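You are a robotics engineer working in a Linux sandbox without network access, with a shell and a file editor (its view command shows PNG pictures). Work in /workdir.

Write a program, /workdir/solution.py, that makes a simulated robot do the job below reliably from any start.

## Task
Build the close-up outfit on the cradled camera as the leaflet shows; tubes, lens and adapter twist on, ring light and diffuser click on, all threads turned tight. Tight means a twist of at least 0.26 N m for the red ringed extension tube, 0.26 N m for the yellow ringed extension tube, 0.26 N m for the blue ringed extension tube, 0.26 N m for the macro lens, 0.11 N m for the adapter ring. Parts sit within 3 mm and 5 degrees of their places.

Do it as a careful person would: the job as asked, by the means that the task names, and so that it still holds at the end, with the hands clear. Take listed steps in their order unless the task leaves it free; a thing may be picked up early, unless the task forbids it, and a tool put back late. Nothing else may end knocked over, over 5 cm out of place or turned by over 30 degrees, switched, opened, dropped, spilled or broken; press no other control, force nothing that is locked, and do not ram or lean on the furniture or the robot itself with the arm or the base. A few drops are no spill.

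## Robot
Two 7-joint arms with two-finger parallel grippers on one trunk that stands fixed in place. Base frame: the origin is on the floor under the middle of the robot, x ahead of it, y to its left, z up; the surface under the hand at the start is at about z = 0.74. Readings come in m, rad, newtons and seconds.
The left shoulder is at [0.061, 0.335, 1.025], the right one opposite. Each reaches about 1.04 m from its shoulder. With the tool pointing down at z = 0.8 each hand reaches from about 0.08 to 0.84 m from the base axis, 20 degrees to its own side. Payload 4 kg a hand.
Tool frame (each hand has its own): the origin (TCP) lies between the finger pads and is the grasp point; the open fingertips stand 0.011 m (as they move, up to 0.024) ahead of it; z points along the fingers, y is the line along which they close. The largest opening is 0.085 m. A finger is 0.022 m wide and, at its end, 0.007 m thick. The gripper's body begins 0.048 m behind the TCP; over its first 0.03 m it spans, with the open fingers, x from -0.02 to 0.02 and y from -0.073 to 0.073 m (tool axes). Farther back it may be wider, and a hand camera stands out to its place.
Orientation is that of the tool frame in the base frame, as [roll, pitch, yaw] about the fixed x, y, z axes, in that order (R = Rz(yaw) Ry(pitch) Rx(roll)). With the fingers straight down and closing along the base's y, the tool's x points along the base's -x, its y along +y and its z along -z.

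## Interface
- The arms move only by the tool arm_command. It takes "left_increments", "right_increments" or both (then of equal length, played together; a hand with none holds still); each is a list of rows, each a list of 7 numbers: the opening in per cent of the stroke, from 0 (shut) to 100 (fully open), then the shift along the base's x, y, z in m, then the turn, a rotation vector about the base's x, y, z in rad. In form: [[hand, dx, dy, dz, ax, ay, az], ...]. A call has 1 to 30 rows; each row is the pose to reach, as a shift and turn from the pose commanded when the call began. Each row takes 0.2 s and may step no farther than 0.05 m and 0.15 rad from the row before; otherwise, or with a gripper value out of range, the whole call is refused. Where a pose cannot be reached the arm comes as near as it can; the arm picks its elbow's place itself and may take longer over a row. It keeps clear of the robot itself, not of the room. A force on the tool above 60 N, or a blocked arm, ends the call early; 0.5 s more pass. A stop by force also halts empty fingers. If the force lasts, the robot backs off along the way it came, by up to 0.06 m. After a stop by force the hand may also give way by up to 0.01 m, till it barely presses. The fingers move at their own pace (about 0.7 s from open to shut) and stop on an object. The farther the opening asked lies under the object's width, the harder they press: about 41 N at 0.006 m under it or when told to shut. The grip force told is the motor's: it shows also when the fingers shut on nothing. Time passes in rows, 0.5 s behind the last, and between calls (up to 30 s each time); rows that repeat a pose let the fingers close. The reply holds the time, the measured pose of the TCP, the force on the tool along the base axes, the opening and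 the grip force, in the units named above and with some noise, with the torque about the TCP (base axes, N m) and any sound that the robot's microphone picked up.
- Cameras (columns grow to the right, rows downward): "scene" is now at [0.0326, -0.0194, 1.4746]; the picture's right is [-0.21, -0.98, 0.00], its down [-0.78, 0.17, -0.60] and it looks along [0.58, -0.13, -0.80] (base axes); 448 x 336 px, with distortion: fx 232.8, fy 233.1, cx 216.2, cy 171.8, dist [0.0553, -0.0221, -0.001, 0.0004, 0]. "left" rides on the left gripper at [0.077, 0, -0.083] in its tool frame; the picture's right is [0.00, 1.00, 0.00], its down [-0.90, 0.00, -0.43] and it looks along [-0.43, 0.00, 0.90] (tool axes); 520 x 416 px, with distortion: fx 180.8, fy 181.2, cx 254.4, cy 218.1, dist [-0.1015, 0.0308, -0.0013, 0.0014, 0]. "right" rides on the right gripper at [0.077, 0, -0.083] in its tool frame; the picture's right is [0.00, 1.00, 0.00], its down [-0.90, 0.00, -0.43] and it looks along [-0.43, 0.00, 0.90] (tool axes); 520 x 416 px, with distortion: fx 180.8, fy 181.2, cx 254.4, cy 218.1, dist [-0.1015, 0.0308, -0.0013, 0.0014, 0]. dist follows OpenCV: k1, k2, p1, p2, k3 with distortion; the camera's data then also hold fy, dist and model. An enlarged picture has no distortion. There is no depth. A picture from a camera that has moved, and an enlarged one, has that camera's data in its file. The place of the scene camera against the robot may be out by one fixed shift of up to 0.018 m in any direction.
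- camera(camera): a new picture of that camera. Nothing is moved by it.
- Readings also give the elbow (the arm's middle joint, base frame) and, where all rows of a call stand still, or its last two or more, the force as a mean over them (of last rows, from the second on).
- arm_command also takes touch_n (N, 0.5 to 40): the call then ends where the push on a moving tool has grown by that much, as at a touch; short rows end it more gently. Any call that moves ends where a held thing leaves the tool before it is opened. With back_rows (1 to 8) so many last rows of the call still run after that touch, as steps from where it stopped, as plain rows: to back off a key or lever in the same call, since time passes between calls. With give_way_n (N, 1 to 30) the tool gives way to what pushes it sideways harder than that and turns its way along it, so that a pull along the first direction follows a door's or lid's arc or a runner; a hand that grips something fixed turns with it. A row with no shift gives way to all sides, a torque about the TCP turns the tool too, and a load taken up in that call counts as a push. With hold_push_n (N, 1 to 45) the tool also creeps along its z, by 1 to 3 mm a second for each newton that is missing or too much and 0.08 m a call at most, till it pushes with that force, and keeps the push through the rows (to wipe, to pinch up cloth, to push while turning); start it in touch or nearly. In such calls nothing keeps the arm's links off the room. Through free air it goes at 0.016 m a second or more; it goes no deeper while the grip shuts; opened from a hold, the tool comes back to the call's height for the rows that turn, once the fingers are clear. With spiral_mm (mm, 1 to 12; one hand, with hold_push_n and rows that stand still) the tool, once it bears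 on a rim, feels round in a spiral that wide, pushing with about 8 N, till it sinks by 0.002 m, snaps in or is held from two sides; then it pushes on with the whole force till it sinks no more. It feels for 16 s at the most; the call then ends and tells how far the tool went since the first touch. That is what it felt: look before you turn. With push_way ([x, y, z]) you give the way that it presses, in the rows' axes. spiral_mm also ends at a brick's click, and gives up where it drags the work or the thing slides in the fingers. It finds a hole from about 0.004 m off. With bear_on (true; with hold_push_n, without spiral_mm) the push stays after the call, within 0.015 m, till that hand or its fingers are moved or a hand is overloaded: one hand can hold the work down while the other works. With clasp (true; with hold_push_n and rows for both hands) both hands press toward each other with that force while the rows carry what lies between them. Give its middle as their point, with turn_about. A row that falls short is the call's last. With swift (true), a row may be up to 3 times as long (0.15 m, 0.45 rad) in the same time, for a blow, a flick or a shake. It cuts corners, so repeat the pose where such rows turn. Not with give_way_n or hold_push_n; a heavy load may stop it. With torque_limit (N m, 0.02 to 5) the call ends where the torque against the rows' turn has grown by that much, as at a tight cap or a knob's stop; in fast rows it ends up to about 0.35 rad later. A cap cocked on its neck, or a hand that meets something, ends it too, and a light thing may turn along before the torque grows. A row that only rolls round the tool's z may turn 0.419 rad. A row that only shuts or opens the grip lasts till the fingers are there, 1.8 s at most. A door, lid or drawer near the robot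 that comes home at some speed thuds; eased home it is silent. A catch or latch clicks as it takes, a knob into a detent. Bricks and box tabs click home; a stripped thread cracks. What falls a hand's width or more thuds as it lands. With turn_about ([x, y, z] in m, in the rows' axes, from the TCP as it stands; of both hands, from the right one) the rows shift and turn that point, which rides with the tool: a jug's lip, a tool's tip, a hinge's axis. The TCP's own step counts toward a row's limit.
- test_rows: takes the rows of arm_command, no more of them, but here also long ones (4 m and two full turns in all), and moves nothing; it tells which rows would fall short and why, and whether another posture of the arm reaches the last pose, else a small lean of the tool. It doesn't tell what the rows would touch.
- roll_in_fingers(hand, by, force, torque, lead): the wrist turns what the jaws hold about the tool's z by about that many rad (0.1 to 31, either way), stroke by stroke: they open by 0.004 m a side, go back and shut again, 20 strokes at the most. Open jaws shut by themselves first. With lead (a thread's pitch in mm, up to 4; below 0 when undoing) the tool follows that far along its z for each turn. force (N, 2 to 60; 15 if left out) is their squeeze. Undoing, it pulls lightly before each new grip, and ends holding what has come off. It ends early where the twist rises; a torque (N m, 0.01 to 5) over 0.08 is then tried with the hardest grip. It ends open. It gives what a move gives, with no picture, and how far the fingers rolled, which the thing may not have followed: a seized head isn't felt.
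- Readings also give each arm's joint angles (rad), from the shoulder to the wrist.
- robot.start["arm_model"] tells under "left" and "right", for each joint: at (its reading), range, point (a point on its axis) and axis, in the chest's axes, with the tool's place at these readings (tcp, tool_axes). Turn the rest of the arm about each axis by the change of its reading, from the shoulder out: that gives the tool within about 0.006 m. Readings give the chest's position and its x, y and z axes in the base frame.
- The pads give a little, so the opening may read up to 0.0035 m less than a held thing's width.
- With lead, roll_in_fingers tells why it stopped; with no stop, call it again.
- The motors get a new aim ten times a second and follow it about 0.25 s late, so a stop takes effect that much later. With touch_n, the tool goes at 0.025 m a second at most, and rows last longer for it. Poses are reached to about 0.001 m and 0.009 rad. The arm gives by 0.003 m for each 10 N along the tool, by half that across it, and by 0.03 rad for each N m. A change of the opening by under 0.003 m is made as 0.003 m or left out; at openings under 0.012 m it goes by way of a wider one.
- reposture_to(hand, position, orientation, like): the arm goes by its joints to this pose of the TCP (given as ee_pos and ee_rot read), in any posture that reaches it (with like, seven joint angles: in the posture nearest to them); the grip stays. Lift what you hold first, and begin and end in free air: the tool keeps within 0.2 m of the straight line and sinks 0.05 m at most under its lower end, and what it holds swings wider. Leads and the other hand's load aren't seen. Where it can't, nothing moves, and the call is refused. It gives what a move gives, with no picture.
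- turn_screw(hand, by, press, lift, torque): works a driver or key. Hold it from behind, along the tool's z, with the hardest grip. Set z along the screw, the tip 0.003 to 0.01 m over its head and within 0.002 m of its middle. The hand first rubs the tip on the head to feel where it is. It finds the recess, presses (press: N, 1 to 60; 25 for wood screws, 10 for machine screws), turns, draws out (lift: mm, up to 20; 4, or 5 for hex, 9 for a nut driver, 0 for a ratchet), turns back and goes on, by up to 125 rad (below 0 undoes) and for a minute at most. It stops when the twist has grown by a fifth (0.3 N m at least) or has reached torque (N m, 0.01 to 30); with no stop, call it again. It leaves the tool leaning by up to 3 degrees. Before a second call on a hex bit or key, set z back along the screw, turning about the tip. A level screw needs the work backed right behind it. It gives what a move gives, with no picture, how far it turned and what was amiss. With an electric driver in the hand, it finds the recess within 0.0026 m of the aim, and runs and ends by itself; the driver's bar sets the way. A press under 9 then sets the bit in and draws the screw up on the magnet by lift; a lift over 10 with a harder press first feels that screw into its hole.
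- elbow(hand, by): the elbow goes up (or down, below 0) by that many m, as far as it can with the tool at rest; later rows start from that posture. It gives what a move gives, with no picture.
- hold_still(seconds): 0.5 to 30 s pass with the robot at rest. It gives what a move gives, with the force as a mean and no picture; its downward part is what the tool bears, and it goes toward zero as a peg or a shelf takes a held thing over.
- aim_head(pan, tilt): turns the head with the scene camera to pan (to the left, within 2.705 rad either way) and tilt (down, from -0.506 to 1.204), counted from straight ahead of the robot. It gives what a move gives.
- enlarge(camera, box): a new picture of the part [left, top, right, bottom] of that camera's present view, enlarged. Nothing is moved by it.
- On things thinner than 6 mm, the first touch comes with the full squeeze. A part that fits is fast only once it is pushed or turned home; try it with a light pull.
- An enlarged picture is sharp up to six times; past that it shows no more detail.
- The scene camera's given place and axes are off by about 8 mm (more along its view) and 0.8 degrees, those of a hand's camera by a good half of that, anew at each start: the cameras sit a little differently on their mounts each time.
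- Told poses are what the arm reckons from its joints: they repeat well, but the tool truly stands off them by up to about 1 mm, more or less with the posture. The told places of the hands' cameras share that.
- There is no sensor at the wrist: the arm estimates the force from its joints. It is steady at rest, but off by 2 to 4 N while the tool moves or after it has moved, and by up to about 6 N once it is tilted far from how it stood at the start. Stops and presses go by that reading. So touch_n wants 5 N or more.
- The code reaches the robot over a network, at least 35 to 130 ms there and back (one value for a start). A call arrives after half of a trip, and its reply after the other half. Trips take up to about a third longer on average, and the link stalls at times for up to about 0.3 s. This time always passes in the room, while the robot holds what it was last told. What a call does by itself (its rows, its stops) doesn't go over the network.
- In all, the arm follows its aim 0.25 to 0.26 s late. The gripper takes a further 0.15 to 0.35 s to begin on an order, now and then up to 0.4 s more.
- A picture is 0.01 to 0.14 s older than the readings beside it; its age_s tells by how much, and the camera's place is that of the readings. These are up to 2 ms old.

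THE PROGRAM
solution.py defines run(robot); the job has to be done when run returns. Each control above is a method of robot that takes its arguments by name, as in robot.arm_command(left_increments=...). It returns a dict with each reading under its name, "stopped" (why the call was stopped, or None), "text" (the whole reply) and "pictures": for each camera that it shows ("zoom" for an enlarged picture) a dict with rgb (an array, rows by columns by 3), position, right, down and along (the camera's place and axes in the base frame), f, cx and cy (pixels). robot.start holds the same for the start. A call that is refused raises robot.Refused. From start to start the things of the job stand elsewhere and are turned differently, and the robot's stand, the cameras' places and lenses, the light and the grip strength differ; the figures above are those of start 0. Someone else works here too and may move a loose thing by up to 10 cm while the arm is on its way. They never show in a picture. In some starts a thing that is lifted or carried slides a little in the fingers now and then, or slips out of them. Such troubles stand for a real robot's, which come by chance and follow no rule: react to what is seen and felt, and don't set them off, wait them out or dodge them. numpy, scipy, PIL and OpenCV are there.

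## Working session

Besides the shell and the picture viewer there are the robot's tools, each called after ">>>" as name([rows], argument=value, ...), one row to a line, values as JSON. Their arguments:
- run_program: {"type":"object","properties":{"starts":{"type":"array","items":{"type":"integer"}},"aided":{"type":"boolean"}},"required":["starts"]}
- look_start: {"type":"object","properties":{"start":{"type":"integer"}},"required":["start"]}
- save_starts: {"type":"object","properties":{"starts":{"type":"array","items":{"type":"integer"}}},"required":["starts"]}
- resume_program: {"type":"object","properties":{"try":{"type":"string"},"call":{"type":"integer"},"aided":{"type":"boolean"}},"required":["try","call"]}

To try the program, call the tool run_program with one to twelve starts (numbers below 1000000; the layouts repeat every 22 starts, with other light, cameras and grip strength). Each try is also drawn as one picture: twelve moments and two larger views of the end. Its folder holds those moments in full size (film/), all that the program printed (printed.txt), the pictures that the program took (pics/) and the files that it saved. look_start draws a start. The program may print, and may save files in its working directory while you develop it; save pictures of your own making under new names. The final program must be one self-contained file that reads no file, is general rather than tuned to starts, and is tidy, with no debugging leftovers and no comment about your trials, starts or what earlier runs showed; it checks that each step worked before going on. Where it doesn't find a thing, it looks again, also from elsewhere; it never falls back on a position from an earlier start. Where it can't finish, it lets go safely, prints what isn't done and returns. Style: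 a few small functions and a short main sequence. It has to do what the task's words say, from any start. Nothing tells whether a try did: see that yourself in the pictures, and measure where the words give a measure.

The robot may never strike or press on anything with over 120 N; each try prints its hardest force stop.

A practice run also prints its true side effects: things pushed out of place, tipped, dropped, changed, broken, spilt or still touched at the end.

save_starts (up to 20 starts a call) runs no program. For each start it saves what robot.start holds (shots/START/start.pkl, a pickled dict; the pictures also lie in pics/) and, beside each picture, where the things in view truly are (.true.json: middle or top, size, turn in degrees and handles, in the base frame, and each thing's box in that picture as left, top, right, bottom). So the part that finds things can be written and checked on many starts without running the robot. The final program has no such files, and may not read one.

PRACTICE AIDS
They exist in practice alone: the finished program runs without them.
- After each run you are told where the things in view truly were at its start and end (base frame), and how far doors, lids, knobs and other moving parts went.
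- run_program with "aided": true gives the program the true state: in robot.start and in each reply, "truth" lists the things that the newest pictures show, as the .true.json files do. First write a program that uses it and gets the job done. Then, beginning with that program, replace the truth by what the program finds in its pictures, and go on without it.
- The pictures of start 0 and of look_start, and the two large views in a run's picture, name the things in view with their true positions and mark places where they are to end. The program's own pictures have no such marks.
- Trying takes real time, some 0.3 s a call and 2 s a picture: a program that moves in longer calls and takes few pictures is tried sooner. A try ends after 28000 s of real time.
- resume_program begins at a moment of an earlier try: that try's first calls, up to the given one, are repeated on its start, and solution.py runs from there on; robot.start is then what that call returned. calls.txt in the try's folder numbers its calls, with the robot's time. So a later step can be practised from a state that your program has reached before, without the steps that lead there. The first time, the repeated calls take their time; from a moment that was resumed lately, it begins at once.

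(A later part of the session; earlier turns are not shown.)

```bash
cd /workdir; sed -n 330,900p dev/main.py
```

```text
        self.command([self.pose] * 2)

    def let_go(self, by=0.018):
        """Opens the fingers by this much and draws them back, the farther the more the hand leans."""
        self.load = None
        self.grip(min(self.width + by, STROKE))
        goal = shifted(self.pose, -self.turn.apply(UP) * 0.05 * max(1, 1.6 * np.hypot(*self.pose[3:5])))
        for _ in range(3):
            if not self.command(line(self.pose, goal))["stopped"]:
                break
        self.opening = STROKE

    def holding(self, part, pose):
        """The load that a part at this pose makes."""
        return part, self.turn.inv().apply([pose[:3] - self.pose[:3], pose[3:]]).ravel()

    def held_pose(self):
        return shifted(self.turn.apply(self.load[1].reshape(2, 3)).ravel(), self.pose[:3])

    def carrying(self, top, yaw):
        """The hand's pose at about this yaw that has its load upright, with its top there."""
        turn = Rot.from_rotvec(UP * (yaw - self.pose[5])) * tilt_to(self.held_pose()[3:]).inv() * self.turn
        return hand_pose(top + self.offset - turn.apply(self.load[1][:3]), turn, yaw)

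    def view(self, point, radius):
        x, y, z = self.eye_axes @ (self.turn.inv().apply(point - self.pose[:3]) - self.eye)
        middle = np.array([self.lens["cx"], self.lens["cy"]]) + self.lens["f"] * np.array([x, y]) / z
        size = np.array(self.lens["rgb"].shape[1::-1])
        half = np.minimum(np.array([1.25, 1]) * max(35, self.lens["f"] * radius / z), size / 2)
        middle = np.clip(middle, half, size - half)
        reply = self.robot.enlarge(camera=self.side, box=np.r_[middle - half, middle + half].clip(0).tolist())
        return View(reply["pictures"]["zoom"], self.camera_error)

    def look(self, part, *guesses, off=0.015, askew=0.45, least=0.3):
        """The pose of a part close by that is within off metres and askew radians of a guess."""
        view = self.view(guesses[0][:3] - guesses[0][3:] * part.height / 3, max(part.radius, part.height * 0.7) + off + 0.005)
        fits = [view.fit(part, guess, np.array([off, off, 0.7 * off, askew, askew, askew])) for guess in guesses]
        pose, outlined, marked = max(fits, key=lambda fit: fit[1] * (1 + fit[2]))
        require(outlined * (1 + marked) / 2 > least * (0.5 + 0.5 * abs(pose[5])), f"the {part.name} is not seen where it should be")
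        return pose


class Arms:
    """Both hands. One works at a time, while the other is parked."""

    def __init__(self, robot):
        self.left, self.right = Hand(robot, "left"), Hand(robot, "right")
        self.left.reposture(PARKED)
        self.right.reposture(READY)

    def other(self, hand):
        return self.left if hand is self.right else self.right

    def use(self, hand, bench):
        other = self.other(hand)
        if not other.parked:
            other.travel(READY * other.mirror, bench.skyline())
            other.reposture(PARKED)
        if hand.parked:
            hand.reposture(READY)
        if not hand.camera_error.any() and not hand.load:
            hand.offset = calibrate(hand, bench) - bench.seat[:3]
        return hand

    def nearer(self, pose):
        """The right hand, unless a part at this pose is a long stretch for it and a shorter one for the left."""
        over = np.r_[pose[:3] + UP * HOVER, tilt_to(pose[3:] if pose[5] > 0.8 else UP).as_rotvec()]
        return self.left if self.right.stretch(over) > max(self.left.stretch(over) + 0.03, REACH + 0.09) else self.right


class Bench:
    """What is known of the table: the mount, the outfit's top part with its pose, the loose parts, and where one was missed."""

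    def __init__(self, mount):
        self.mount, self.top, self.seat, self.loose, self.missed = mount, MOUNT, np.r_[mount, UP], {}, []

    def place_of(self, part):
        return shifted(self.seat, UP * (part.height - part.sink))

    def proud(self, part):
        """How far the part stands above its place on the outfit: infinite if it is elsewhere or askew."""
        off = self.loose.get(part.name, np.inf) - self.place_of(part)
        return abs(off[2]) if np.hypot(*off[:2]) < 0.0025 and np.linalg.norm(off[3:]) < 0.06 else np.inf

    def blocks(self, without=None):
        blocks = list(RIG + [*self.mount[:2], 0, 0, 0, self.mount[2]]) + [[*self.seat[:2], 0, 0, self.top.radius, self.seat[2]]]
        for part in PARTS:
            if part.name in self.loose and part is not without:
                points = part_balls(part, self.loose[part.name])
                middle = points[:, :2].mean(axis=0)
                blocks.append([*middle, 0, 0, np.linalg.norm(points[:, :2] - middle, axis=1).max(), points[:, 2].max()])
        return np.array(blocks)

    def skyline(self):
        """The blocks, with a slab as high as the tallest loose part, wherever that may stand by now."""
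        return np.vstack([self.blocks(), [0, 0, 2, 2, 0, self.mount[2] + 0.017]])


def stances(part, spot, fallen):
    """Guesses at a part about this spot of the table: upright, and for one that may have fallen, upside down or on its side."""
    yield np.r_[spot + UP * part.height, UP]
    if fallen and part.underside:
        yield np.r_[spot + UP * 0.004, -UP]
    if fallen and part.bands:
        yield [[*spot + UP * part.radius, np.cos(way), np.sin(way), 0] for way in np.arange(16) * np.pi / 8]


def search(hand, bench, parts, tiles, spread):
    """Looks at the tiles from one vantage after another till all the parts are seen, the first at least. Returns poses by name."""
    seen = []
    for x, y in ((0, 0.08), (0, -0.12), (-0.18, 0), (0.06, -0.02), (-0.1, 0.32), (-0.1, -0.35)):
        middle = bench.mount + [x, y, 0]
        hand.travel(hand.within_reach(np.r_[middle + [-0.1, 0, 0.25], 0, -0.25, 0]), bench.skyline())
        for tile in middle + tiles:
            view = hand.view(tile, 0.19)
            for part in parts:
                for guess in stances(part, tile, part is parts[0]):
                    pose, outlined, marked = view.fit(part, guess, spread, 60000)
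                    misses = sum(np.linalg.norm(pose[:3] - place) < 0.012 for place in bench.missed)
                    seen.append((outlined * marked * 0.75 ** misses, part, pose))
        found, sure, taken = {}, 0, [] if MOUNT in parts else [(bench.top, bench.seat)]
        for merit, part, pose in sorted(seen, key=lambda sighting: -sighting[0]):
            free = all(np.hypot(*(pose - other)[:2]) > 0.7 * (part.radius + thing.radius) for thing, other in taken)
            if free and part.name not in found and merit > (0.2 if part is parts[0] else 0.4):
                found[part.name], sure = pose, sure + (merit > 0.42)
                taken.append((part, pose))
        if sure == len(parts):
            break
    require(parts[0].name in found, f"the {parts[0].name} was not found")
    return found


def find_mount(hand):
    tiles = [[0, y, -MOUNT.height] for y in (-0.17, 0.11)]
    found = search(hand, Bench(WORK_AREA), [MOUNT], tiles, np.array([0.16, 0.16, 0.02, 0.05, 0.05, 0.05]))
    return calibrate(hand, Bench(found[MOUNT.name][:3]))


def survey(hand, bench, parts):
    tiles = [[x, y, -0.046] for x in (-0.08, 0.18) for y in (-0.22, 0.16)]
    bench.loose = search(hand, bench, parts, tiles, np.array([0.14, 0.2, 0.008, 0.45, 0.45, 0.2]))


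def calibrate(hand, bench):
    """Finds the mounting error of the hand's camera from views of the outfit's top all round. Returns that top's place."""
    top, shots = bench.seat[:3], []
    for offset in ((-0.08, 0.1, 0.22, 0, 0, -0.05), (-0.02, 0, 0.06, 0, 0, -0.65), (0.01, -0.035, 0.075, 0.42, 0, 0.25),
                   (-0.05, -0.015, 0.11, 0.15, -0.4, 1.05), (-0.02, 0.025, 0.075, -0.38, -0.2, 1.95),
                   (0, 0, 0.06, 0, 0, 2.55), (-0.03, -0.12, 0.22, 0, 0, 2.25)):
        hand.travel(hand.within_reach(shifted(offset * hand.mirror, top)), bench.skyline())
        view = hand.view(top, 0.055)
        pose, outlined, _ = view.fit(bench.top, bench.seat, np.array([0.035, 0.035, 0.03, 0.08, 0.08, 0.08]))
        if outlined > 0.4:
            shots.append((view, (pose[:3] - view.eye) @ view.axes))
    require(len(shots) > 4, f"the {bench.top.name} does not show clearly")

    def miss(x, view, seen):
        told = Rot.from_rotvec(-x[3:6]).apply((x[6:] - view.eye) @ view.axes - x[:3])
        ratio = np.linalg.norm(told) / np.linalg.norm(seen)
        return np.r_[told / ratio - seen, 0.06 * (ratio - 1)]

    solution = least_squares(lambda x: np.concatenate([miss(x, *shot) for shot in shots]), np.r_[np.zeros(6), top],
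                             loss="soft_l1", f_scale=0.0005, x_scale=0.001).x
    hand.camera_error = solution[:6]
    return solution[6:]


def grip_width(part):
    """The opening with which the fingers go down, and the one at which they hold the part."""
    return (0.04, 0.02) if part.wall else (0.076, 0.056)


def gripping(part, pose, spin, lean, side):
    """The TCP and turn of a grip across the part, or across this side of its wall, that leans so far from its axis."""
    turn = tilt_to(pose[3:]) * Rot.from_euler("ZY", [spin, -lean]) * DOWN
    depth = part.height / 2 + np.cos(lean) * (part.grip - 0.008 * (1 + abs(np.sin(lean))) - part.height / 2)
    return pose[:3] - pose[3:] * depth + turn.apply([0, side, 0.008 - tip_ahead(grip_width(part)[1])]), turn


def choose_grip(hand, bench, part):
    """A grip from above that leans from the part's axis as little as may be."""
    pose, grips, costs = bench.loose[part.name], [], []
    for spin, lean, side in product(np.arange(32) * np.pi / 16, np.arange(-7, 40) * np.pi / 32, {-part.wall, part.wall}):
        tcp, turn = gripping(part, pose, spin, lean, side)
        if turn.apply(UP)[2] < -0.85:
            grips.append(hand_pose(tcp, turn, 0.6 * hand.mirror[5]))
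            costs.append(6 * abs(lean if pose[5] > -0.5 else np.pi - lean))
    return hand.handiest(grips, costs, hand_balls(grip_width(part)[0]), bench.blocks(without=part))


def drawn_back(grip, distance):
    """The hand's pose this far back from a grip, on the steepest way that leads square to the jaws."""
    jaws = attitude(grip).apply([0, 1, 0])
    return shifted(grip, unit(UP - jaws * jaws[2]) * distance)


def close_on(hand, part, grip):
    require(not hand.feel(grip, 10, 0.005), f"the fingers met something beside the {part.name}")
    hand.grip(0)
    require((0.002 if part.wall else 0.05) < hand.width < grip_width(part)[1] + 0.006, f"the {part.name} is not in the fingers")


def take(hand, bench, part):
    """Grips the part where close looks show it, and lifts it."""
    pose, grip = bench.loose[part.name], choose_grip(hand, bench, part)
    jaws = attitude(grip).apply([0, 1, 0])
    aside = (pose[:3] - grip[:3]) @ jaws + 0.055 * np.sign(jaws[2] + 1e-9)
    hand.travel(hand.within_reach(shifted(drawn_back(grip, HOVER), jaws * aside)), bench.skyline())
    pose = bench.loose[part.name] = hand.look(part, pose, np.r_[pose[:3] - pose[3:] * part.height, -pose[3:]])
    if np.hypot(*pose[3:5]) < 0.05:
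        pose[3:] = UP * np.sign(pose[5])
    grip = choose_grip(hand, bench, part)
    hand.opening = grip_width(part)[0]
    hand.travel(drawn_back(grip, HOVER), bench.blocks())
    hand.follow(drawn_back(grip, part.grip + 0.012))
    hand.look(part, pose, off=0.006, askew=0.1, least=0.2)
    close_on(hand, part, grip)
    held = hand.holding(part, pose)
    require(not hand.feel(drawn_back(hand.pose, 0.03), 20, 0.005), f"the {part.name} does not come up")
    hand.load = held
    del bench.loose[part.name]


def put_on(hand, bench, part):
    """Carries the held part over its seat, sees how it lies in the fingers, and lowers it in."""
    depth = part.sink - part.snap
    top = bench.place_of(part)[:3] + UP * part.snap
    for _ in range(3):
        yaws = hand.pose[5] + np.arange(-3, 3, 0.2)
        options = [hand.carrying(top + UP * (depth + 0.016), yaw) for yaw in yaws]
        hand.travel(hand.handiest(options, 0.3 * abs(yaws - hand.pose[5]), hand_balls(hand.width), bench.blocks()), bench.skyline())
        hand.load = hand.holding(part, hand.look(part, hand.held_pose(), least=0.25))
        goal = hand.carrying(top, hand.pose[5])
        hand.follow(shifted(goal, UP * (depth + 0.005)))
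        hand.feel(shifted(goal, -UP * 0.008), 6, 0.002)
        if depth and hand.pose[2] - goal[2] > 0.5 * depth - 0.001:
            hand.press(10, spiral_mm=3)
        if hand.pose[2] - goal[2] < max(0.5 * depth, 0.002):
            return hand.let_go()
    raise Trouble(f"the {part.name} does not go into its seat")


def put_down(hand, bench):
    """Sets the held part down on a free spot of the board, as nearly upright as the hand can lean."""
    part, held = hand.load
    spots = bench.mount + np.mgrid[-0.06:0.2:0.025, -0.175:0.18:0.025, RIG[1, 5] + 0.01:0].reshape(3, -1).T
    room = beside(spots, bench.blocks()[2:]).min(axis=1) - part.radius
    lean, options, costs = np.clip(np.arctan2(held[3], -held[5]), -0.7, 1.25), [], []
    for yaw in (1.4 + np.linspace(-1, 1, 9) * (0.5 if lean > 0.6 else 1.6)) * hand.mirror[5]:
        turn = Rot.from_euler("ZY", [yaw, -lean]) * DOWN
        points = turn.apply(part_balls(part, held)[:, :3])
        options += [hand_pose(spot - [*points[:, :2].mean(axis=0), points[:, 2].min()], turn, yaw) for spot in spots[room > 0.005]]
        costs += list((0.1 / room + 15 * np.linalg.norm(spots - SHOULDER, axis=1))[room > 0.005])
    spot = hand.handiest(options, costs, hand_balls(grip_width(part)[0]), bench.blocks())
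    hand.travel(spot, bench.skyline())
    hand.feel(shifted(spot, -UP * 0.02), 6, 0.003)


def hand_over(giver, taker, bench):
    """Turns over a part that is held by its underside: the other hand takes it by its top."""
    part = giver.load[0]
    taker.reposture(READY)
    giver.load = giver.holding(part, giver.look(part, giver.held_pose(), least=0.2))
    giver.travel(np.array([bench.mount[0] - 0.16, -0.03, 0.95, np.pi / 2, 0, np.pi / 2]) * giver.mirror, bench.skyline())
    pose = giver.held_pose()
    grip = hand_pose(*gripping(part, pose, 0, 0, part.wall), 0)
    taker.opening = grip_width(part)[0]
    taker.follow(shifted(grip, pose[3:] * 0.1), shifted(grip, pose[3:] * (part.grip + 0.01)))
    close_on(taker, part, grip)
    taker.load, giver.load = taker.holding(part, pose), None


def empty_hands(arms, bench):
    """Draws back the empty hands, and puts down what a hand still holds."""
    for hand in sorted((arms.left, arms.right), key=lambda hand: bool(hand.load)):
        if hand.load:
            hand.grip(0)
            if hand.width > 0.002:
                put_down(arms.use(hand, bench), bench)
        if not hand.parked:
            hand.let_go()


def inspect(arms, bench, part):
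    """Looks how the part sits on the outfit."""
    place = bench.loose[part.name] = bench.place_of(part)
    try:
        arms.use(arms.right, bench).travel(np.r_[place[:3] + UP * 0.055, 0, 0, 0.5], bench.skyline())
    finally:
        del bench.loose[part.name]
    bench.loose[part.name] = arms.right.look(part, shifted(place, UP * 0.007), least=0.35)


def twist(hand, part, top):
    """Turns the part till the torque is reached with no more turn to speak of."""
    grip = np.r_[top + UP * (tip_ahead(0.056) - part.grip), 0, 0, hand.pose[5]]
    hand.opening = 0.07
    hand.follow(shifted(grip, UP * (part.grip + 0.003)))
    require(not hand.feel(grip, 10, 0.005), f"the fingers met the {part.name}")
    for _ in range(4):
        reply = hand.read(hand.robot.roll_in_fingers(hand=hand.side, by=15 if part.lead < 1 else 3, force=20,
                                                     torque=part.torque, lead=part.lead))
        if "torque asked" in (reply["stopped"] or "") and abs(reply["fingers rolled"]) < 0.15:
            return hand.let_go(0.006)
    raise Trouble(f"the {part.name} does not come tight")


def click(hand, part, top):
    """Presses the part with both fingertips till it is heard to snap on."""
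    touch = np.r_[top + UP * tip_ahead(0.062), 0, 0, hand.pose[5]]
    hand.opening = 0.062
    hand.follow(shifted(touch, UP * 0.005))
    hand.feel(shifted(touch, -UP * 0.005), 6, 0.002)
    for force in 14, 20, 26, 32, 38:
        if not hand.snapped:
            hand.press(force)
    require(hand.snapped, f"the {part.name} does not click on")
    hand.let_go(0)


def fetch(arms, bench, part):
    """Brings the part to its seat. One that has fallen over is stood upright instead."""
    if part.name not in bench.loose:
        survey(arms.use(arms.right, bench), bench, PARTS[PARTS.index(part):])
    hand = arms.use(arms.nearer(bench.loose[part.name]), bench)
    bench.missed.append(bench.loose[part.name][:3])
    take(hand, bench, part)
    bench.missed.clear()
    upright = hand.held_pose()[5]
    if upright < -0.5:
        hand_over(hand, arms.other(hand), bench)
    require(upright > 0.8, f"the {part.name} had fallen over")
    put_on(hand, bench, part)


def add(arms, bench, part):
    """Adds the part to the outfit, starting from wherever it is, and sees that it ends in its place."""
    if bench.proud(part) > part.snap + 0.003:
        attempt(arms, bench, fetch, arms, bench, part)
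        inspect(arms, bench, part)
        require(bench.proud(part) < part.snap + 0.003, f"the {part.name} does not sit right")
    fast = attempt(arms, bench, twist if part.torque else click, arms.right, part, bench.loose[part.name][:3])
    inspect(arms, bench, part)
    require(fast and bench.proud(part) < 0.003, f"the {part.name} is not fast in its place")
    bench.top, bench.seat, arms.right.snapped = part, np.r_[bench.loose.pop(part.name)[:3], UP], False


def attempt(arms, bench, step, *arguments):
    """Tells whether the step worked. If not, it leaves the hands empty and clear."""
    try:
        step(*arguments)
        return True
    except Trouble as trouble:
        print(trouble)
        persist(empty_hands, arms, bench)
        return False


def persist(step, *arguments):
    for tries_left in reversed(range(12)):
        try:
            return step(*arguments)
        except Trouble as trouble:
            if not tries_left:
                raise
            print(f"{trouble}; trying again")


def run(robot):
    left_to_do = [part.name for part in PARTS]
    try:
        arms = Arms(robot)
        bench = Bench(persist(find_mount, arms.right))
        for part in PARTS:
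            persist(add, arms, bench, part)
            left_to_do.remove(part.name)
        arms.right.travel(READY, bench.skyline())
    except (Trouble, robot.Refused) as trouble:
        print(f"Stopped: {trouble}. Not done: {', '.join(left_to_do) or 'drawing the hand back'}.")
```

```bash
cd /workdir; cat dev/wrap.py; cat dev/build.sh; cat lg.py; cat dev/ev.py; cat dev/show.py; ls runs | tail -30
```

```text
# ---- development logging ----
import pickle, time, traceback
np.set_printoptions(precision=4, suppress=True, linewidth=220)
_LOG, _PICS, _T, _S = [], [], {}, dict(t=0, n=0)
def _say(*a):
    _LOG.append(' '.join(str(x) for x in a))
_DROPS, _SEED = 0, 0
_KEY = dict(zip([p.name for p in PARTS], ('red ringed extension tube', 'yellow ringed extension tube', 'blue ringed extension tube', 'macro lens', 'adapter ring', 'ring light', 'diffuser ring')))
class _Proxy:
    def __init__(s, robot):
        s._r = robot; s.start = robot.start; s.Refused = robot.Refused
    def __getattr__(s, name):
        def f(**kw):
            dropped = False
            if name == 'arm_command' and _S.get('drop') and len(kw) == 1:
                key, rows = next(iter(kw.items()))
                if len(rows) > 3:
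                    rows = [list(r) for r in rows[:_RND.integers(3, len(rows) + 1)]]
                    for row in rows[-3:]: row[0] = _S['drop']
                    kw = {key: rows}; dropped = True; _S['drop'] = 0
            try: r = getattr(s._r, name)(**kw)
            except Exception as e:
                _say('REFUSED', name, str(e)[:300]); raise
            if dropped: r = dict(r, stopped='test drop')
            _S['n'] += 1; _S['t'] = r.get('t', _S['t'])
            for t in r.get('truth') or []: _T[t['name']] = t
            if name == 'enlarge':
                _PICS.append(dict(pic=r['pictures']['zoom'], t=_S['t'], truth=dict(_T), fits=[])); return r
            extra = [l[:230] for l in r['text'].split('\n') if not l.startswith(('left_', 'right_', 'chest', 'head pan', 't:', 'left joints', 'right joints'))]
            if name == 'test_rows':
                _say('   test', extra); return r
            o = {k: v for k, v in kw.items() if 'increments' not in k and k not in ('hand', 'push_way')}
            sd = 'left' if kw.get('hand') == 'left' or 'left_increments' in kw else 'right'
            o = {k: v for k, v in o.items() if k not in ('like', 'position', 'orientation')}
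            p = hand_pose(r[sd + '_ee_pos'], Rot.from_euler('xyz', r[sd + '_ee_rot']), (r[sd + '_joint angles'][6] + .6) * (1 if sd == 'right' else -1))
            _say(f"  #{_S['n']} {r['t']} {sd[0].upper()} {name[:4]}{len(kw.get(sd + '_increments', []))} {o or ''} {p} F={r[sd + '_force']} w={r[sd + '_width']} q={np.round(r[sd + '_joint angles'], 1)[4:]}", extra or '')
            for l in extra:
                if ('heard' in l and 'snap' not in l) or 'left the tool' in l: _say('EVENT', l)
            return r
        return f
_fit = View.fit
def _logged_fit(s, part, guess, spread, draws=15000):
    t0 = time.time(); out = _fit(s, part, guess, spread, draws)
    key = [k for k in _T if part.name.split()[0] in k and 'lead' not in k and 'plug' not in k and (part.name != 'ring light' or k == 'ring light')]
    note = ''
    if key:
        t = _T[key[0]]; c = out[0][:3] - out[0][3:] * part.height / 2
        if part is MOUNT: c = out[0][:3] + [0.007, 0.004, -0.0175]
        note = f"err={((c - t['centre']) * 1000).round(1)} tilt={t['tilt']}"
    if _PICS: _PICS[-1]['fits'].append((part.name, np.resize(guess, 6), spread, draws, out)); _PICS[-1]['error'] = s.error
    _say(f"   fit[{len(_PICS) - 1}] {part.name} {out[0][:3]} ax={out[0][3:].round(2)} {np.degrees(np.arccos(out[0][5].clip(-1, 1))):.0f}deg d={((out[0] - np.resize(guess, 6))[:3] * 1000).round(1)} q={out[1]:.2f} m={out[2]:.2f} {note}")
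    return out
View.fit = _logged_fit
_init = View.__init__
def _vinit(s, picture, error):
    _init(s, picture, error); s.error = error
    if _PICS: _PICS[-1]['error'] = error
View.__init__ = _vinit
def _traced(name):
    f = globals()[name]
    def g(*a, **k):
        _say(f"> {name} t={_S['t']}", *[x.name for x in a if isinstance(x, Part)])
        if name == 'put_on' and a[2].name not in _S and _RND.random() < _DROPS:
            _S['drop'] = (a[0].width + 0.012) / STROKE * 100
        if name == 'put_on': _S[a[2].name] = 1
        try: out = f(*a, **k)
        except Trouble as e:
            if not hasattr(e, 'said'):
                e.said = 1; _say('TROUBLE', name, e, f"t={_S['t']} #{_S['n']}")
            raise
        if name == 'survey' and len(_PICS) > 20 and _T:
            t = _T.get(_KEY[a[2][0].name]); pose = a[1].loose[a[2][0].name]; c = pose[:3] - pose[3:] * a[2][0].height / 2
            if t: _say('SURVEY', a[2][0].name, 'true', np.array(t['centre']) - a[1].mount, t['tilt'], 'err', ((c - t['centre']) * 1000).round(), round(np.degrees(np.arccos(pose[5]))))
        if name == 'calibrate': _say('cal', a[0].side, a[0].camera_error * 1000, out)
        return out
    globals()[name] = g
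for _n in 'find_mount survey calibrate take put_on inspect twist click put_down hand_over empty_hands'.split():
    if _n in globals(): _traced(_n)
_run = run
_print = print
def print(*a, **k): _say('PRINT', *a)
def run(robot):
    global _RND; _RND = np.random.default_rng(int(robot.start['pictures']['scene']['rgb'].sum()) + _SEED)
    try: _run(_Proxy(robot))
    except Exception: _print(traceback.format_exc()[-600:]); _say(traceback.format_exc())
    finally:
        _print('end t', _S['t'], 'troubles', sum(l.startswith('TROUBLE') for l in _LOG), *[l for l in _LOG if l.startswith('PRINT Stopped')])
        open('log.txt', 'w').write('\n'.join(_LOG) + '\n')
        for p in _PICS: p['pic'] = dict(p['pic'], rgb=cv2.imencode('.png', p['pic']['rgb'])[1])
        pickle.dump(_PICS, open('log.pkl', 'wb'))
#!/bin/sh
cd /workdir && cat dev/main.py dev/wrap.py > solution.py && echo "_DROPS, _SEED = ${1:-0}, ${2:-0}" >> solution.py && python3 -c "import solution"
import sys,re
# usage: lg.py run from_t to_t [fits|all]
f=open(f'runs/{sys.argv[1]}/log.txt').read().split('\n'); a,b=float(sys.argv[2]),float(sys.argv[3]); mode=sys.argv[4] if len(sys.argv)>4 else 'all'
t=0; sec=''
for l in f:
    m=re.match(r'  #\d+ ([\d.]+)',l)
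    if m: t=float(m[1])
    if l.startswith('>'): sec=l.split()[1]
    if not a<=t<=b or 'every row is in reach' in l: continue
    if sec in('survey','find_mount','calibrate') and 'fit[' in l and mode!='survey': continue
    if mode=='fits' and m and not ('[\'' in l or '["' in l): continue
    l=re.sub(r' +',' ',l).replace('[ ','[').replace("the twist at the wrist rose to the torque asked for","TORQUE")
    print(l[:260])
import sys,glob,re
for a in sys.argv[1:]:
    for f in sorted(glob.glob(f'/workdir/runs/{a}*/log.txt')):
        print(f.split('/')[-2]); out=[]
        for l in open(f):
            l=re.sub(r' +',' ',l.strip()).replace('[ ','[')
            if l.startswith(('TROUBLE','SURVEY','REFUSED','PRINT Stopped','Traceback','> hand_over','> put_down')): print('  ',l.replace('TROUBLE','!').replace(' is not seen where it should be',' unseen')[:170])
import sys,pickle,numpy as np,cv2
sys.path.insert(0,'/workdir'); sys.path.insert(0,'/workdir/dev')
from mont import mont
from main import *
np.set_printoptions(precision=2,suppress=True,linewidth=200)
PN={p.name:p for p in PARTS+[MOUNT]}
KEY=dict(zip([p.name for p in PARTS+[MOUNT]],('red ringed extension tube', 'yellow ringed extension tube', 'blue ringed extension tube', 'macro lens', 'adapter ring', 'ring light', 'diffuser ring','cradled camera body')))
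def six(p): return p if len(p)==6 else np.r_[p[:3],Rot.from_rotvec([*p[3:],0]).apply(UP)]
def load(run):
    L=pickle.load(open(f'/workdir/runs/{run}/log.pkl','rb'))
    err=np.zeros(6)
    for l in L:
        if 'error' not in l: l['error']=err
        elif l['error'].any() and not err.any(): err=l['error']
        l['pic']['rgb']=cv2.imdecode(l['pic']['rgb'],1)
        l['fits']=[(n,six(g),s if len(s)==6 else np.r_[s,s[-1]],d,(six(o[0]),*o[1:])) for n,g,s,d,o in l['fits']]
    return L
def draw(l,fits=None,txt=''):
    im=l['pic']['rgb'].copy(); v=View(l['pic'],l.get('error',np.zeros(6))); fits=l['fits'] if fits is None else fits
    for name,guess,spread,draws,out in fits:
        px,_,seen=v.outline(PN[name],showing(PN[name],out[0][3:]).rims,out[0][None],40)
        for p in px[0][seen[0]>0]: cv2.circle(im,(int(round(p.real)),int(round(p.imag))),1 if len(fits)==1 else 0,(255,0,255),-1)
        if len(fits)==1: txt+=f' {name} {out[1]:.2f} {out[2]:.2f}'
    cv2.putText(im,txt,(5,20),0,.6,(255,0,0),2); return im
if __name__=='__main__':
    ims=[]
    for a in sys.argv[3:]:
        run,idx=a.split(':'); L=load(run)
        ims+=[draw(L[int(i)],txt=i) for i in idx.split(',')]
    mont(ims,'/workdir/pics/a.png',int(sys.argv[1]),float(sys.argv[2]))
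015_start5
016_start0
016_start5
017_start0
017_start13
017_start15
017_start8
018_start1
018_start10
018_start11
018_start12
018_start14
018_start2
018_start3
018_start4
018_start5
018_start6
018_start7
018_start9
019_start21
019_start3
020_start21
020_start3
021_start1
021_start4
021_start8
022_start16
022_start17
022_start18
022_start19
```

```bash
cd /workdir; python3 dev/ev.py 022
```

```text
022_start16
   ! put_on test drop t=77.1 #39
   ! inspect the red tube unseen t=84.1 #44
   SURVEY red tube true [-0.007 0.1077 -0.0234] 0 err [1. -4. 6.] 1
   ! put_on test drop t=202.8 #93
   ! inspect the yellow tube unseen t=209.7 #98
   SURVEY yellow tube true [0.209 0.0627 -0.0314] 0 err [-1. 1. 3.] 1
   ! put_on test drop t=300.1 #142
   ! inspect the blue tube unseen t=305.9 #147
   SURVEY blue tube true [0.039 0.0887 -0.0224] 152 err [-40. -27. 12.] 96
   ! take the blue tube unseen t=331.6 #159
   ! inspect the blue tube unseen t=337.3 #163
   SURVEY blue tube true [0.039 0.0887 -0.0224] 152 err [2. 0. -4.] 154
   > hand_over t=366.8
   ! hand_over the blue tube unseen t=367.4 #180
   ! inspect the blue tube unseen t=380.8 #189
   SURVEY blue tube true [0.038 0.0847 -0.0214] 150 err [-43. -15. 5.] 87
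   ! take the fingers met something beside the blue tube t=407.9 #202
   ! inspect the blue tube unseen t=414.6 #206
   SURVEY blue tube true [0.038 0.0847 -0.0214] 150 err [-4. -47. -2.] 102
   ! take the hand has no room or reach t=416.8 #211
   ! inspect the blue tube unseen t=435.5 #215
   SURVEY blue tube true [0.038 0.0847 -0.0214] 150 err [3. 0. -5.] 153
   ! take the blue tube is not in the fingers t=463.1 #229
   ! inspect the blue tube unseen t=467.6 #233
   SURVEY blue tube true [0.038 0.0847 -0.0214] 150 err [-46. -20. 6.] 91
   ! take the blue tube unseen t=487.8 #241
   ! inspect the blue tube unseen t=493.1 #245
   SURVEY blue tube true [0.038 0.0847 -0.0214] 150 err [-47. -20. 7.] 91
   ! take the blue tube unseen t=597.3 #278
   ! inspect the blue tube unseen t=602.6 #282
   SURVEY blue tube true [0.038 0.0847 -0.0214] 150 err [1. -3. -7.] 24
   > hand_over t=632.3
   > put_down t=658.8
   ! inspect the blue tube unseen t=677.7 #318
   SURVEY blue tube true [-0.059 0.1757 -0.0344] 0 err [2. -4. 5.] 1
   ! take the macro lens unseen t=787.6 #359
   ! inspect the macro lens unseen t=793.2 #363
   SURVEY macro lens true [-0.017 -0.1603 -0.0134] 0 err [1. -0. -3.] 1
   ! put_on test drop t=880.3 #407
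   ! inspect the adapter ring unseen t=886.7 #412
   SURVEY adapter ring true [0.062 -0.0063 -0.0184] 125 err [68. -495. -9.] 30
   ! take the adapter ring unseen t=950.7 #445
   ! inspect the adapter ring unseen t=956.3 #449
   SURVEY adapter ring true [0.062 -0.0063 -0.0184] 125 err [173. -475. -7.] 154
   ! take the adapter ring unseen t=1018.6 #482
   ! inspect the arm fell short t=1024.2 #485
   ! survey the arm fell short t=1025.2 #486
   ! inspect the arm fell short t=1027.6 #489
   ! survey the arm fell short t=1028.7 #490
   ! inspect the arm fell short t=1031.3 #493
   ! survey the arm fell short t=1032.2 #494
   ! inspect the arm fell short t=1034.7 #497
   ! survey the arm fell short t=1035.6 #498
   ! inspect the arm fell short t=1038.0 #501
   ! survey the arm fell short t=1039.0 #502
   ! inspect the arm fell short t=1041.5 #505
   ! survey the arm fell short t=1042.4 #506
   ! inspect the arm fell short t=1044.8 #509
   ! survey the arm fell short t=1045.8 #510
   ! inspect the arm fell short t=1048.2 #513
   ! survey the arm fell short t=1049.2 #514
   ! inspect the arm fell short t=1051.6 #517
   ! survey the arm fell short t=1052.5 #518
   ! inspect the arm fell short t=1055.0 #521
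   PRINT Stopped: the arm fell short. Not done: adapter ring, ring light, diffuser.
022_start17
   ! put_on test drop t=166.8 #72
   ! inspect the yellow tube unseen t=173.1 #77
   SURVEY yellow tube true [0.1158 0.0553 -0.0315] 180 err [-0. 1. 3.] 180
   > hand_over t=204.3
   > put_down t=230.5
   ! inspect the yellow tube unseen t=250.6 #113
   SURVEY yellow tube true [-0.0602 -0.1247 -0.0315] 0 err [1. 6. 6.] 3
   ! put_on test drop t=598.2 #266
   ! inspect the diffuser unseen t=604.2 #271
   SURVEY diffuser true [0.1458 0.0373 -0.0355] 0 err [-1. 1. 5.] 0
022_start18
   SURVEY red tube true [-0.0707 0.1813 -0.023 ] 0 err [0. -5. 2.] 0
   ! put_on test drop t=225.7 #101
   ! inspect the blue tube unseen t=233.2 #106
   SURVEY blue tube true [0.1943 0.0663 -0.034 ] 0 err [-3. 2. 2.] 0
   ! put_on test drop t=409.8 #179
   ! inspect the adapter ring unseen t=416.2 #184
   SURVEY adapter ring true [0.0893 0.0363 -0.033 ] 0 err [-2. 1. 5.] 1
   ! put_on test drop t=546.7 #228
   ! inspect the ring light unseen t=553.7 #233
   SURVEY ring light true [0.1003 -0.1567 -0.035 ] 0 err [-1. 4. 3.] 0
   ! put_on test drop t=613.6 #278
   ! inspect the diffuser unseen t=620.4 #283
   SURVEY diffuser true [0.1773 -0.0497 -0.035 ] 0 err [-2. 3. 4.] 0
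022_start19
   ! put_on test drop t=502.6 #228
   ! inspect the diffuser unseen t=508.3 #233
   SURVEY diffuser true [0.1066 -0.0074 -0.0352] 0 err [2. -1. -3.] 2
   ! take the diffuser does not come up t=526.6 #248
   ! inspect the diffuser unseen t=530.9 #252
   SURVEY diffuser true [0.1076 -0.0114 -0.0352] 0 err [-69. -53. 10.] 174
   ! take the diffuser unseen t=540.0 #260
   ! inspect the diffuser unseen t=545.0 #264
   SURVEY diffuser true [0.1076 -0.0114 -0.0352] 0 err [-2. -2. 4.] 0
```

```bash
cd /workdir; python3 lg.py 022_start19 508 532 | cut -c1-330; echo; python3 lg.py 022_start18 20 110 fits| cut -c1-250 | head -60
```

```text
 #232 508.3 R arm_4 [0.5395 -0.0693 1.0082 -0.0005 -0.0003 0.495 ] F=[1.3, 1.3, 1.0] w=0.0851 q=[0.1 1.4 -0. ] 
 fit[58] diffuser [0.5449 -0.0747 0.9509] ax=[-0.2 -0.13 0.97] 14deg d=[4.7 -5.6 -9.2] q=0.24 m=0.96 err=[-99.3 3.3 186.7] tilt=0
TROUBLE inspect the diffuser is not seen where it should be t=508.3 #233
PRINT the diffuser is not seen where it should be; trying again
> survey t=508.3
 #234 510.6 R arm_7 [0.4401 0.0111 1.0417 -0.0016 -0.253 -0.0002] F=[-2.0, -0.8, -0.5] w=0.0851 q=[0.2 1.2 -0.9] 
SURVEY diffuser true [0.1066 -0.0074 -0.0352] 0 err [2. -1. -3.] 2
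> take t=510.6 diffuser
 #240 518.2 R arm_11 [0.6577 -0.1292 0.8509 -0.0253 -0.0143 0.1989] F=[-0.3, 1.7, -0.6] w=0.0851 q=[0.1 1.2 -0.2] 
 fit[63] diffuser [0.647 -0.0779 0.7656] ax=[-0. 0. 1.] 0deg d=[-0.4 -0.6 4. ] q=0.83 m=1.00 err=[1. -0.9 1.1] tilt=0
 fit[63] diffuser [0.6497 -0.079 0.7489] ax=[-0.14 0.06 -0.99] 171deg d=[2. -1.3 4.3] q=0.36 m=1.00 err=[4.9 -2.6 1.3] tilt=0
 #243 521.1 R arm_3 [0.6534 -0.1137 0.8533 -0.0073 0.0026 0.199 ] F=[-1.6, 0.1, 0.7] w=0.04 q=[0. 1.2 -0.2] 
 #244 522.1 R arm_2 [0.6545 -0.1138 0.8032 0.002 -0.0067 0.197 ] F=[-1.7, 0.4, 0.2] w=0.04 q=[0. 1.1 -0.2] 
 fit[64] diffuser [0.6466 -0.0781 0.7648] ax=[0. -0. 1.] 0deg d=[-0.4 -0.2 -0.8] q=0.65 m=0.91 err=[0.6 -1.1 0.3] tilt=0
 #246 523.7 R arm_4 {'touch_n': 10} [0.6546 -0.114 0.7829 0.001 -0.0019 0.192 ] F=[-0.4, 0.1, 0.3] w=0.04 q=[0. 1.1 -0.2] 
 #247 525.1 R arm_1 [0.6545 -0.1137 0.784 0.001 -0.0018 0.194 ] F=[0.7, 1.1, 0.0] w=0.0211 q=[0. 1.1 -0.2] 
 #248 526.6 R arm_7 {'touch_n': 20} [0.6541 -0.1139 0.8082 0.0019 -0.0017 0.194 ] F=[-1.1, 0.6, -2.2] w=0.0 q=[0. 1.1 -0.2] ['stopped in row 6 (right hand): the held thing left the tool; the commanded pose is now the measured one']
EVENT stopped in row 6 (right hand): the held thing left the tool; the commanded pose is now the measured one
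TROUBLE take the diffuser does not come up t=526.6 #248
PRINT the diffuser does not come up
> empty_hands t=526.6
 #249 527.8 R arm_1 [0.6542 -0.1139 0.8085 0.001 -0.0018 0.194 ] F=[-1.4, 0.6, -2.2] w=0.018 q=[0. 1.1 -0.2] 
 #250 528.8 R arm_2 [0.6532 -0.1139 0.8583 0.0019 -0.0017 0.194 ] F=[-0.7, 1.7, -0.9] w=0.018 q=[0. 1.2 -0.2] 
> inspect t=528.8 diffuser
 #251 530.9 R arm_8 [0.5405 -0.069 1.0083 0.0033 -0.0028 0.499 ] F=[1.3, 1.2, 0.3] w=0.0851 q=[0.1 1.4 -0. ] 
 fit[65] diffuser [0.5542 -0.0739 0.9593] ax=[-0.13 -0.23 0.96] 15deg d=[14. -4.8 -0.9] q=0.27 m=0.90 err=[-91.6 9. 195.1] tilt=0
TROUBLE inspect the diffuser is not seen where it should be t=530.9 #252
PRINT the diffuser is not seen where it should be; trying again
> survey t=530.9

> calibrate t=24.3
cal right [-0.8261 -0.9936 6.0431 2.598 5.7039 -4.7592] [0.5397 -0.0683 0.791 ]
> survey t=45.3
SURVEY red tube true [-0.0707 0.1813 -0.023 ] 0 err [0. -5. 2.] 0
> take t=71.0 red tube
 fit[21] red tube [0.4699 0.1123 0.7904] ax=[-0.01 0.01 1. ] 1deg d=[0.7 3.9 -0.4] q=0.55 m=1.00 err=[1.1 -1. 1.9] tilt=0
 fit[21] red tube [0.4604 0.1106 0.7489] ax=[-0.44 0.02 -0.9 ] 154deg d=[-8.9 2.5 -0.9] q=0.15 m=0.83 err=[0.5 -2.8 -0.8] tilt=0
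 fit[22] red tube [0.47 0.1138 0.7898] ax=[-0.01 0. 1. ] 1deg d=[0.1 1.6 -0.5] q=0.53 m=1.00 err=[1.2 0.8 1.3] tilt=0
> put_on t=102.7 red tube
 fit[23] red tube [0.5382 -0.0682 0.846 ] ax=[-0. -0. 1.] 0deg d=[-1.4 -0.4 -2. ] q=0.52 m=1.00 err=[0.3 0.8 -0.5] tilt=0
 #50 108.5 R arm_9 {'touch_n': 6} [0.5413 -0.0687 0.8235 -0.0036 -0.002 -0. ] F=[-1.2, -0.8, 1.5] w=0.0545 q=[0.4 1. -0.8] ["stopped in row 8 (right hand): the force on the tool changed by as much as was asked; the commanded pose now lies on the row'
```

```bash
cd /workdir; python3 lg.py 022_start16 345 368 | cut -c1-300; echo; python3 lg.py 022_start16 455 464 | cut -c1-300; echo; python3 lg.py 022_start16 1005 1026 | cut -c1-300
```

```text
 #170 357.3 R arm_9 [0.5921 0.0464 0.8661 -0.3344 -0.0802 0.6945] F=[-1.8, -0.7, 0.4] w=0.0852 q=[0.5 1.7 -0.1] 
 fit[57] blue tube [0.5788 0.0664 0.7628] ax=[-0.09 -0.47 -0.88] 152deg d=[-1.1 -0.1 5.4] q=0.56 m=1.00 err=[0.6 0.6 1.7] tilt=152
 fit[57] blue tube [0.5809 0.0732 0.7769] ax=[0.07 0.47 0.88] 28deg d=[-0.3 -1.1 3.4] q=0.42 m=0.99 err=[1.3 -1. -0. ] tilt=152
 #173 360.0 R arm_5 [0.5681 0.0835 0.8592 -0.2293 -0.0706 1.0334] F=[-2.8, -0.6, 2.2] w=0.0765 q=[0.5 1.6 0.1] 
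 #174 361.1 R arm_2 [0.5768 0.0791 0.8123 -0.2386 -0.0681 1.0325] F=[-0.8, -1.7, 1.8] w=0.0765 q=[0.5 1.5 0.1] 
 fit[58] blue tube [0.5779 0.0669 0.7616] ax=[-0.09 -0.46 -0.88] 152deg d=[-1. 0.5 -1.1] q=0.45 m=0.76 err=[-0.3 1.1 0.6] tilt=152
 #176 363.0 R arm_5 {'touch_n': 10} [0.5789 0.0779 0.7893 -0.2386 -0.0681 1.0325] F=[-1.1, 0.8, 0.9] w=0.0765 q=[0.5 1.4 0.1] 
 #177 364.9 R arm_1 [0.5797 0.078 0.7918 -0.2322 -0.0677 1.0337] F=[-2.7, -0.4, 4.9] w=0.054 q=[0.5 1.4 0.1] 
 #178 366.8 R arm_7 {'touch_n': 20} [0.5745 0.0805 0.8198 -0.2338 -0.0672 1.0359] F=[-0.1, 1.0, 0.6] w=0.0411 q=[0.5 1.5 0.1] 
> hand_over t=366.8
 #179 367.4 L repo0 [0.25 0.5796 1.0501 0.003 0.002 0.602 ] F=[1.3, -1.1, 0.4] w=0.0852 q=[-0. 1.3 0.3] ['stopped (right hand): the held thing left the tool; the commanded pose is now the measured one']
EVENT stopped (right hand): the held thing left the tool; the commanded pose is now the measured one
 fit[59] blue tube [0.5769 0.0769 0.7803] ax=[-0.52 -0.27 -0.81] 144deg d=[3.2 8.1 -10.5] q=0.13 m=0.82 err=[3.5 13.3 17.6] tilt=150
TROUBLE hand_over the blue tube is not seen where it should be t=367.4 #180
PRINT the blue tube is not seen where it should be
> empty_hands t=367.4

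 #222 455.9 R arm_11 [0.6105 0.0416 0.86 -0.1924 -0.025 1.0929] F=[-2.1, -0.7, -0.5] w=0.0852 q=[0.5 1.6 0.3] 
 fit[77] blue tube [0.5783 0.063 0.7634] ax=[-0.13 -0.47 -0.87] 150deg d=[-1.7 0.5 6. ] q=0.54 m=1.00 err=[1.5 1.2 1.3] tilt=150
 fit[77] blue tube [0.581 0.07 0.7772] ax=[0.12 0.48 0.87] 30deg d=[-1. -0.3 3.7] q=0.43 m=0.72 err=[1.8 -0.3 -0.6] tilt=150
 #225 458.4 R arm_4 [0.5725 0.0792 0.8599 -0.2461 -0.0159 1.0433] F=[-1.9, 0.0, 1.6] w=0.0759 q=[0.5 1.7 0.2] 
 #226 459.3 R arm_2 [0.5773 0.0759 0.8127 -0.2478 -0.0152 1.0445] F=[-2.5, -0.8, 0.3] w=0.0759 q=[0.5 1.6 0.2] 
 fit[78] blue tube [0.5776 0.0632 0.763 ] ax=[-0.14 -0.47 -0.87] 151deg d=[-0.7 0.2 -0.4] q=0.48 m=0.77 err=[0.9 1.5 0.8] tilt=150
 #228 461.2 R arm_5 {'touch_n': 10} [0.5803 0.0743 0.79 -0.2461 -0.0162 1.0443] F=[-1.1, 0.4, 1.0] w=0.0759 q=[0.5 1.5 0.2] 
 #229 463.1 R arm_1 [0.5818 0.0751 0.7944 -0.235 -0.0168 1.0431] F=[-0.2, 1.2, 5.7] w=0.048 q=[0.5 1.5 0.2] 
TROUBLE take the blue tube is not in the fingers t=463.1 #229
PRINT the blue tube is not in the fingers
> empty_hands t=463.1

 #475 1008.1 R arm_17 [0.3399 -0.3683 1.0413 -0.0016 -0.248 -0.0002] F=[-3.0, 0.3, 1.9] w=0.0852 q=[0.8 1.5 -0.9] 
SURVEY adapter ring true [0.062 -0.0063 -0.0184] 125 err [173. -475. -7.] 154
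> take t=1008.1 adapter ring
 #481 1018.6 R arm_13 [0.7619 -0.4827 0.8659 0.4655 -0.246 0.3116] F=[-1.6, 1.8, 2.9] w=0.0852 q=[1.1 1.5 0.4] 
 fit[197] adapter ring [0.7762 -0.4882 0.7676] ax=[-0.17 0.83 -0.54] 123deg d=[-0.3 7.9 10.3] q=0.12 m=1.00 err=[175.8 -471.4 0. ] tilt=125
 fit[197] adapter ring [0.7885 -0.5 0.7858] ax=[0.05 -0.81 0.59] 54deg d=[14.9 4.4 10.5] q=0.13 m=1.00 err=[186.1 -467. 6.9] tilt=125
TROUBLE take the adapter ring is not seen where it should be t=1018.6 #482
PRINT the adapter ring is not seen where it should be
> empty_hands t=1018.6
 #483 1019.9 R arm_1 [0.7615 -0.4833 0.8658 0.468 -0.2472 0.3124] F=[-2.3, 1.0, 2.8] w=0.0852 q=[1.1 1.5 0.4] 
 #484 1020.9 R arm_2 [0.75 -0.5053 0.9091 0.4681 -0.2499 0.3108] F=[-1.8, 0.7, 2.2] w=0.0852 q=[1.1 1.6 0.4] 
> inspect t=1020.9 adapter ring
 #485 1024.2 R arm_14 [0.5555 -0.0547 0.9825 0.0327 -0.0179 0.4843] F=[-1.0, 0.0, 0.9] w=0.0852 q=[1.1 1.7 -0.6] ['right hand out of reach, approached as far as the arm can: row 13 (row 13: joint 1 at its end (1 is at the shoulder); short by 0.04 m and 0.052 r
TROUBLE inspect the arm fell short t=1024.2 #485
PRINT the arm fell short; trying again
> survey t=1024.2
 #486 1025.2 R arm_7 [0.5533 -0.053 0.9838 0.0328 -0.026 0.4683] F=[-0.3, 1.3, 1.9] w=0.0852 q=[1. 1.7 -0.7] ['right hand out of reach, approached as far as the arm can: row 2 (row 2: joint 1 at its end (1 is at the shoulder); short by 0.031 m and 0.087 rad)']
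TROUBLE survey the arm fell short t=1025.2 #486
PRINT the arm fell short
> empty_hands t=1025.2
 #487 1025.9 R arm_1 [0.5534 -0.053 0.9841 0.0346 -0.0251 0.4684] F=[-0.6, 1.0, 1.9] w=0.0852 q=[1. 1.7 -0.7] 
```

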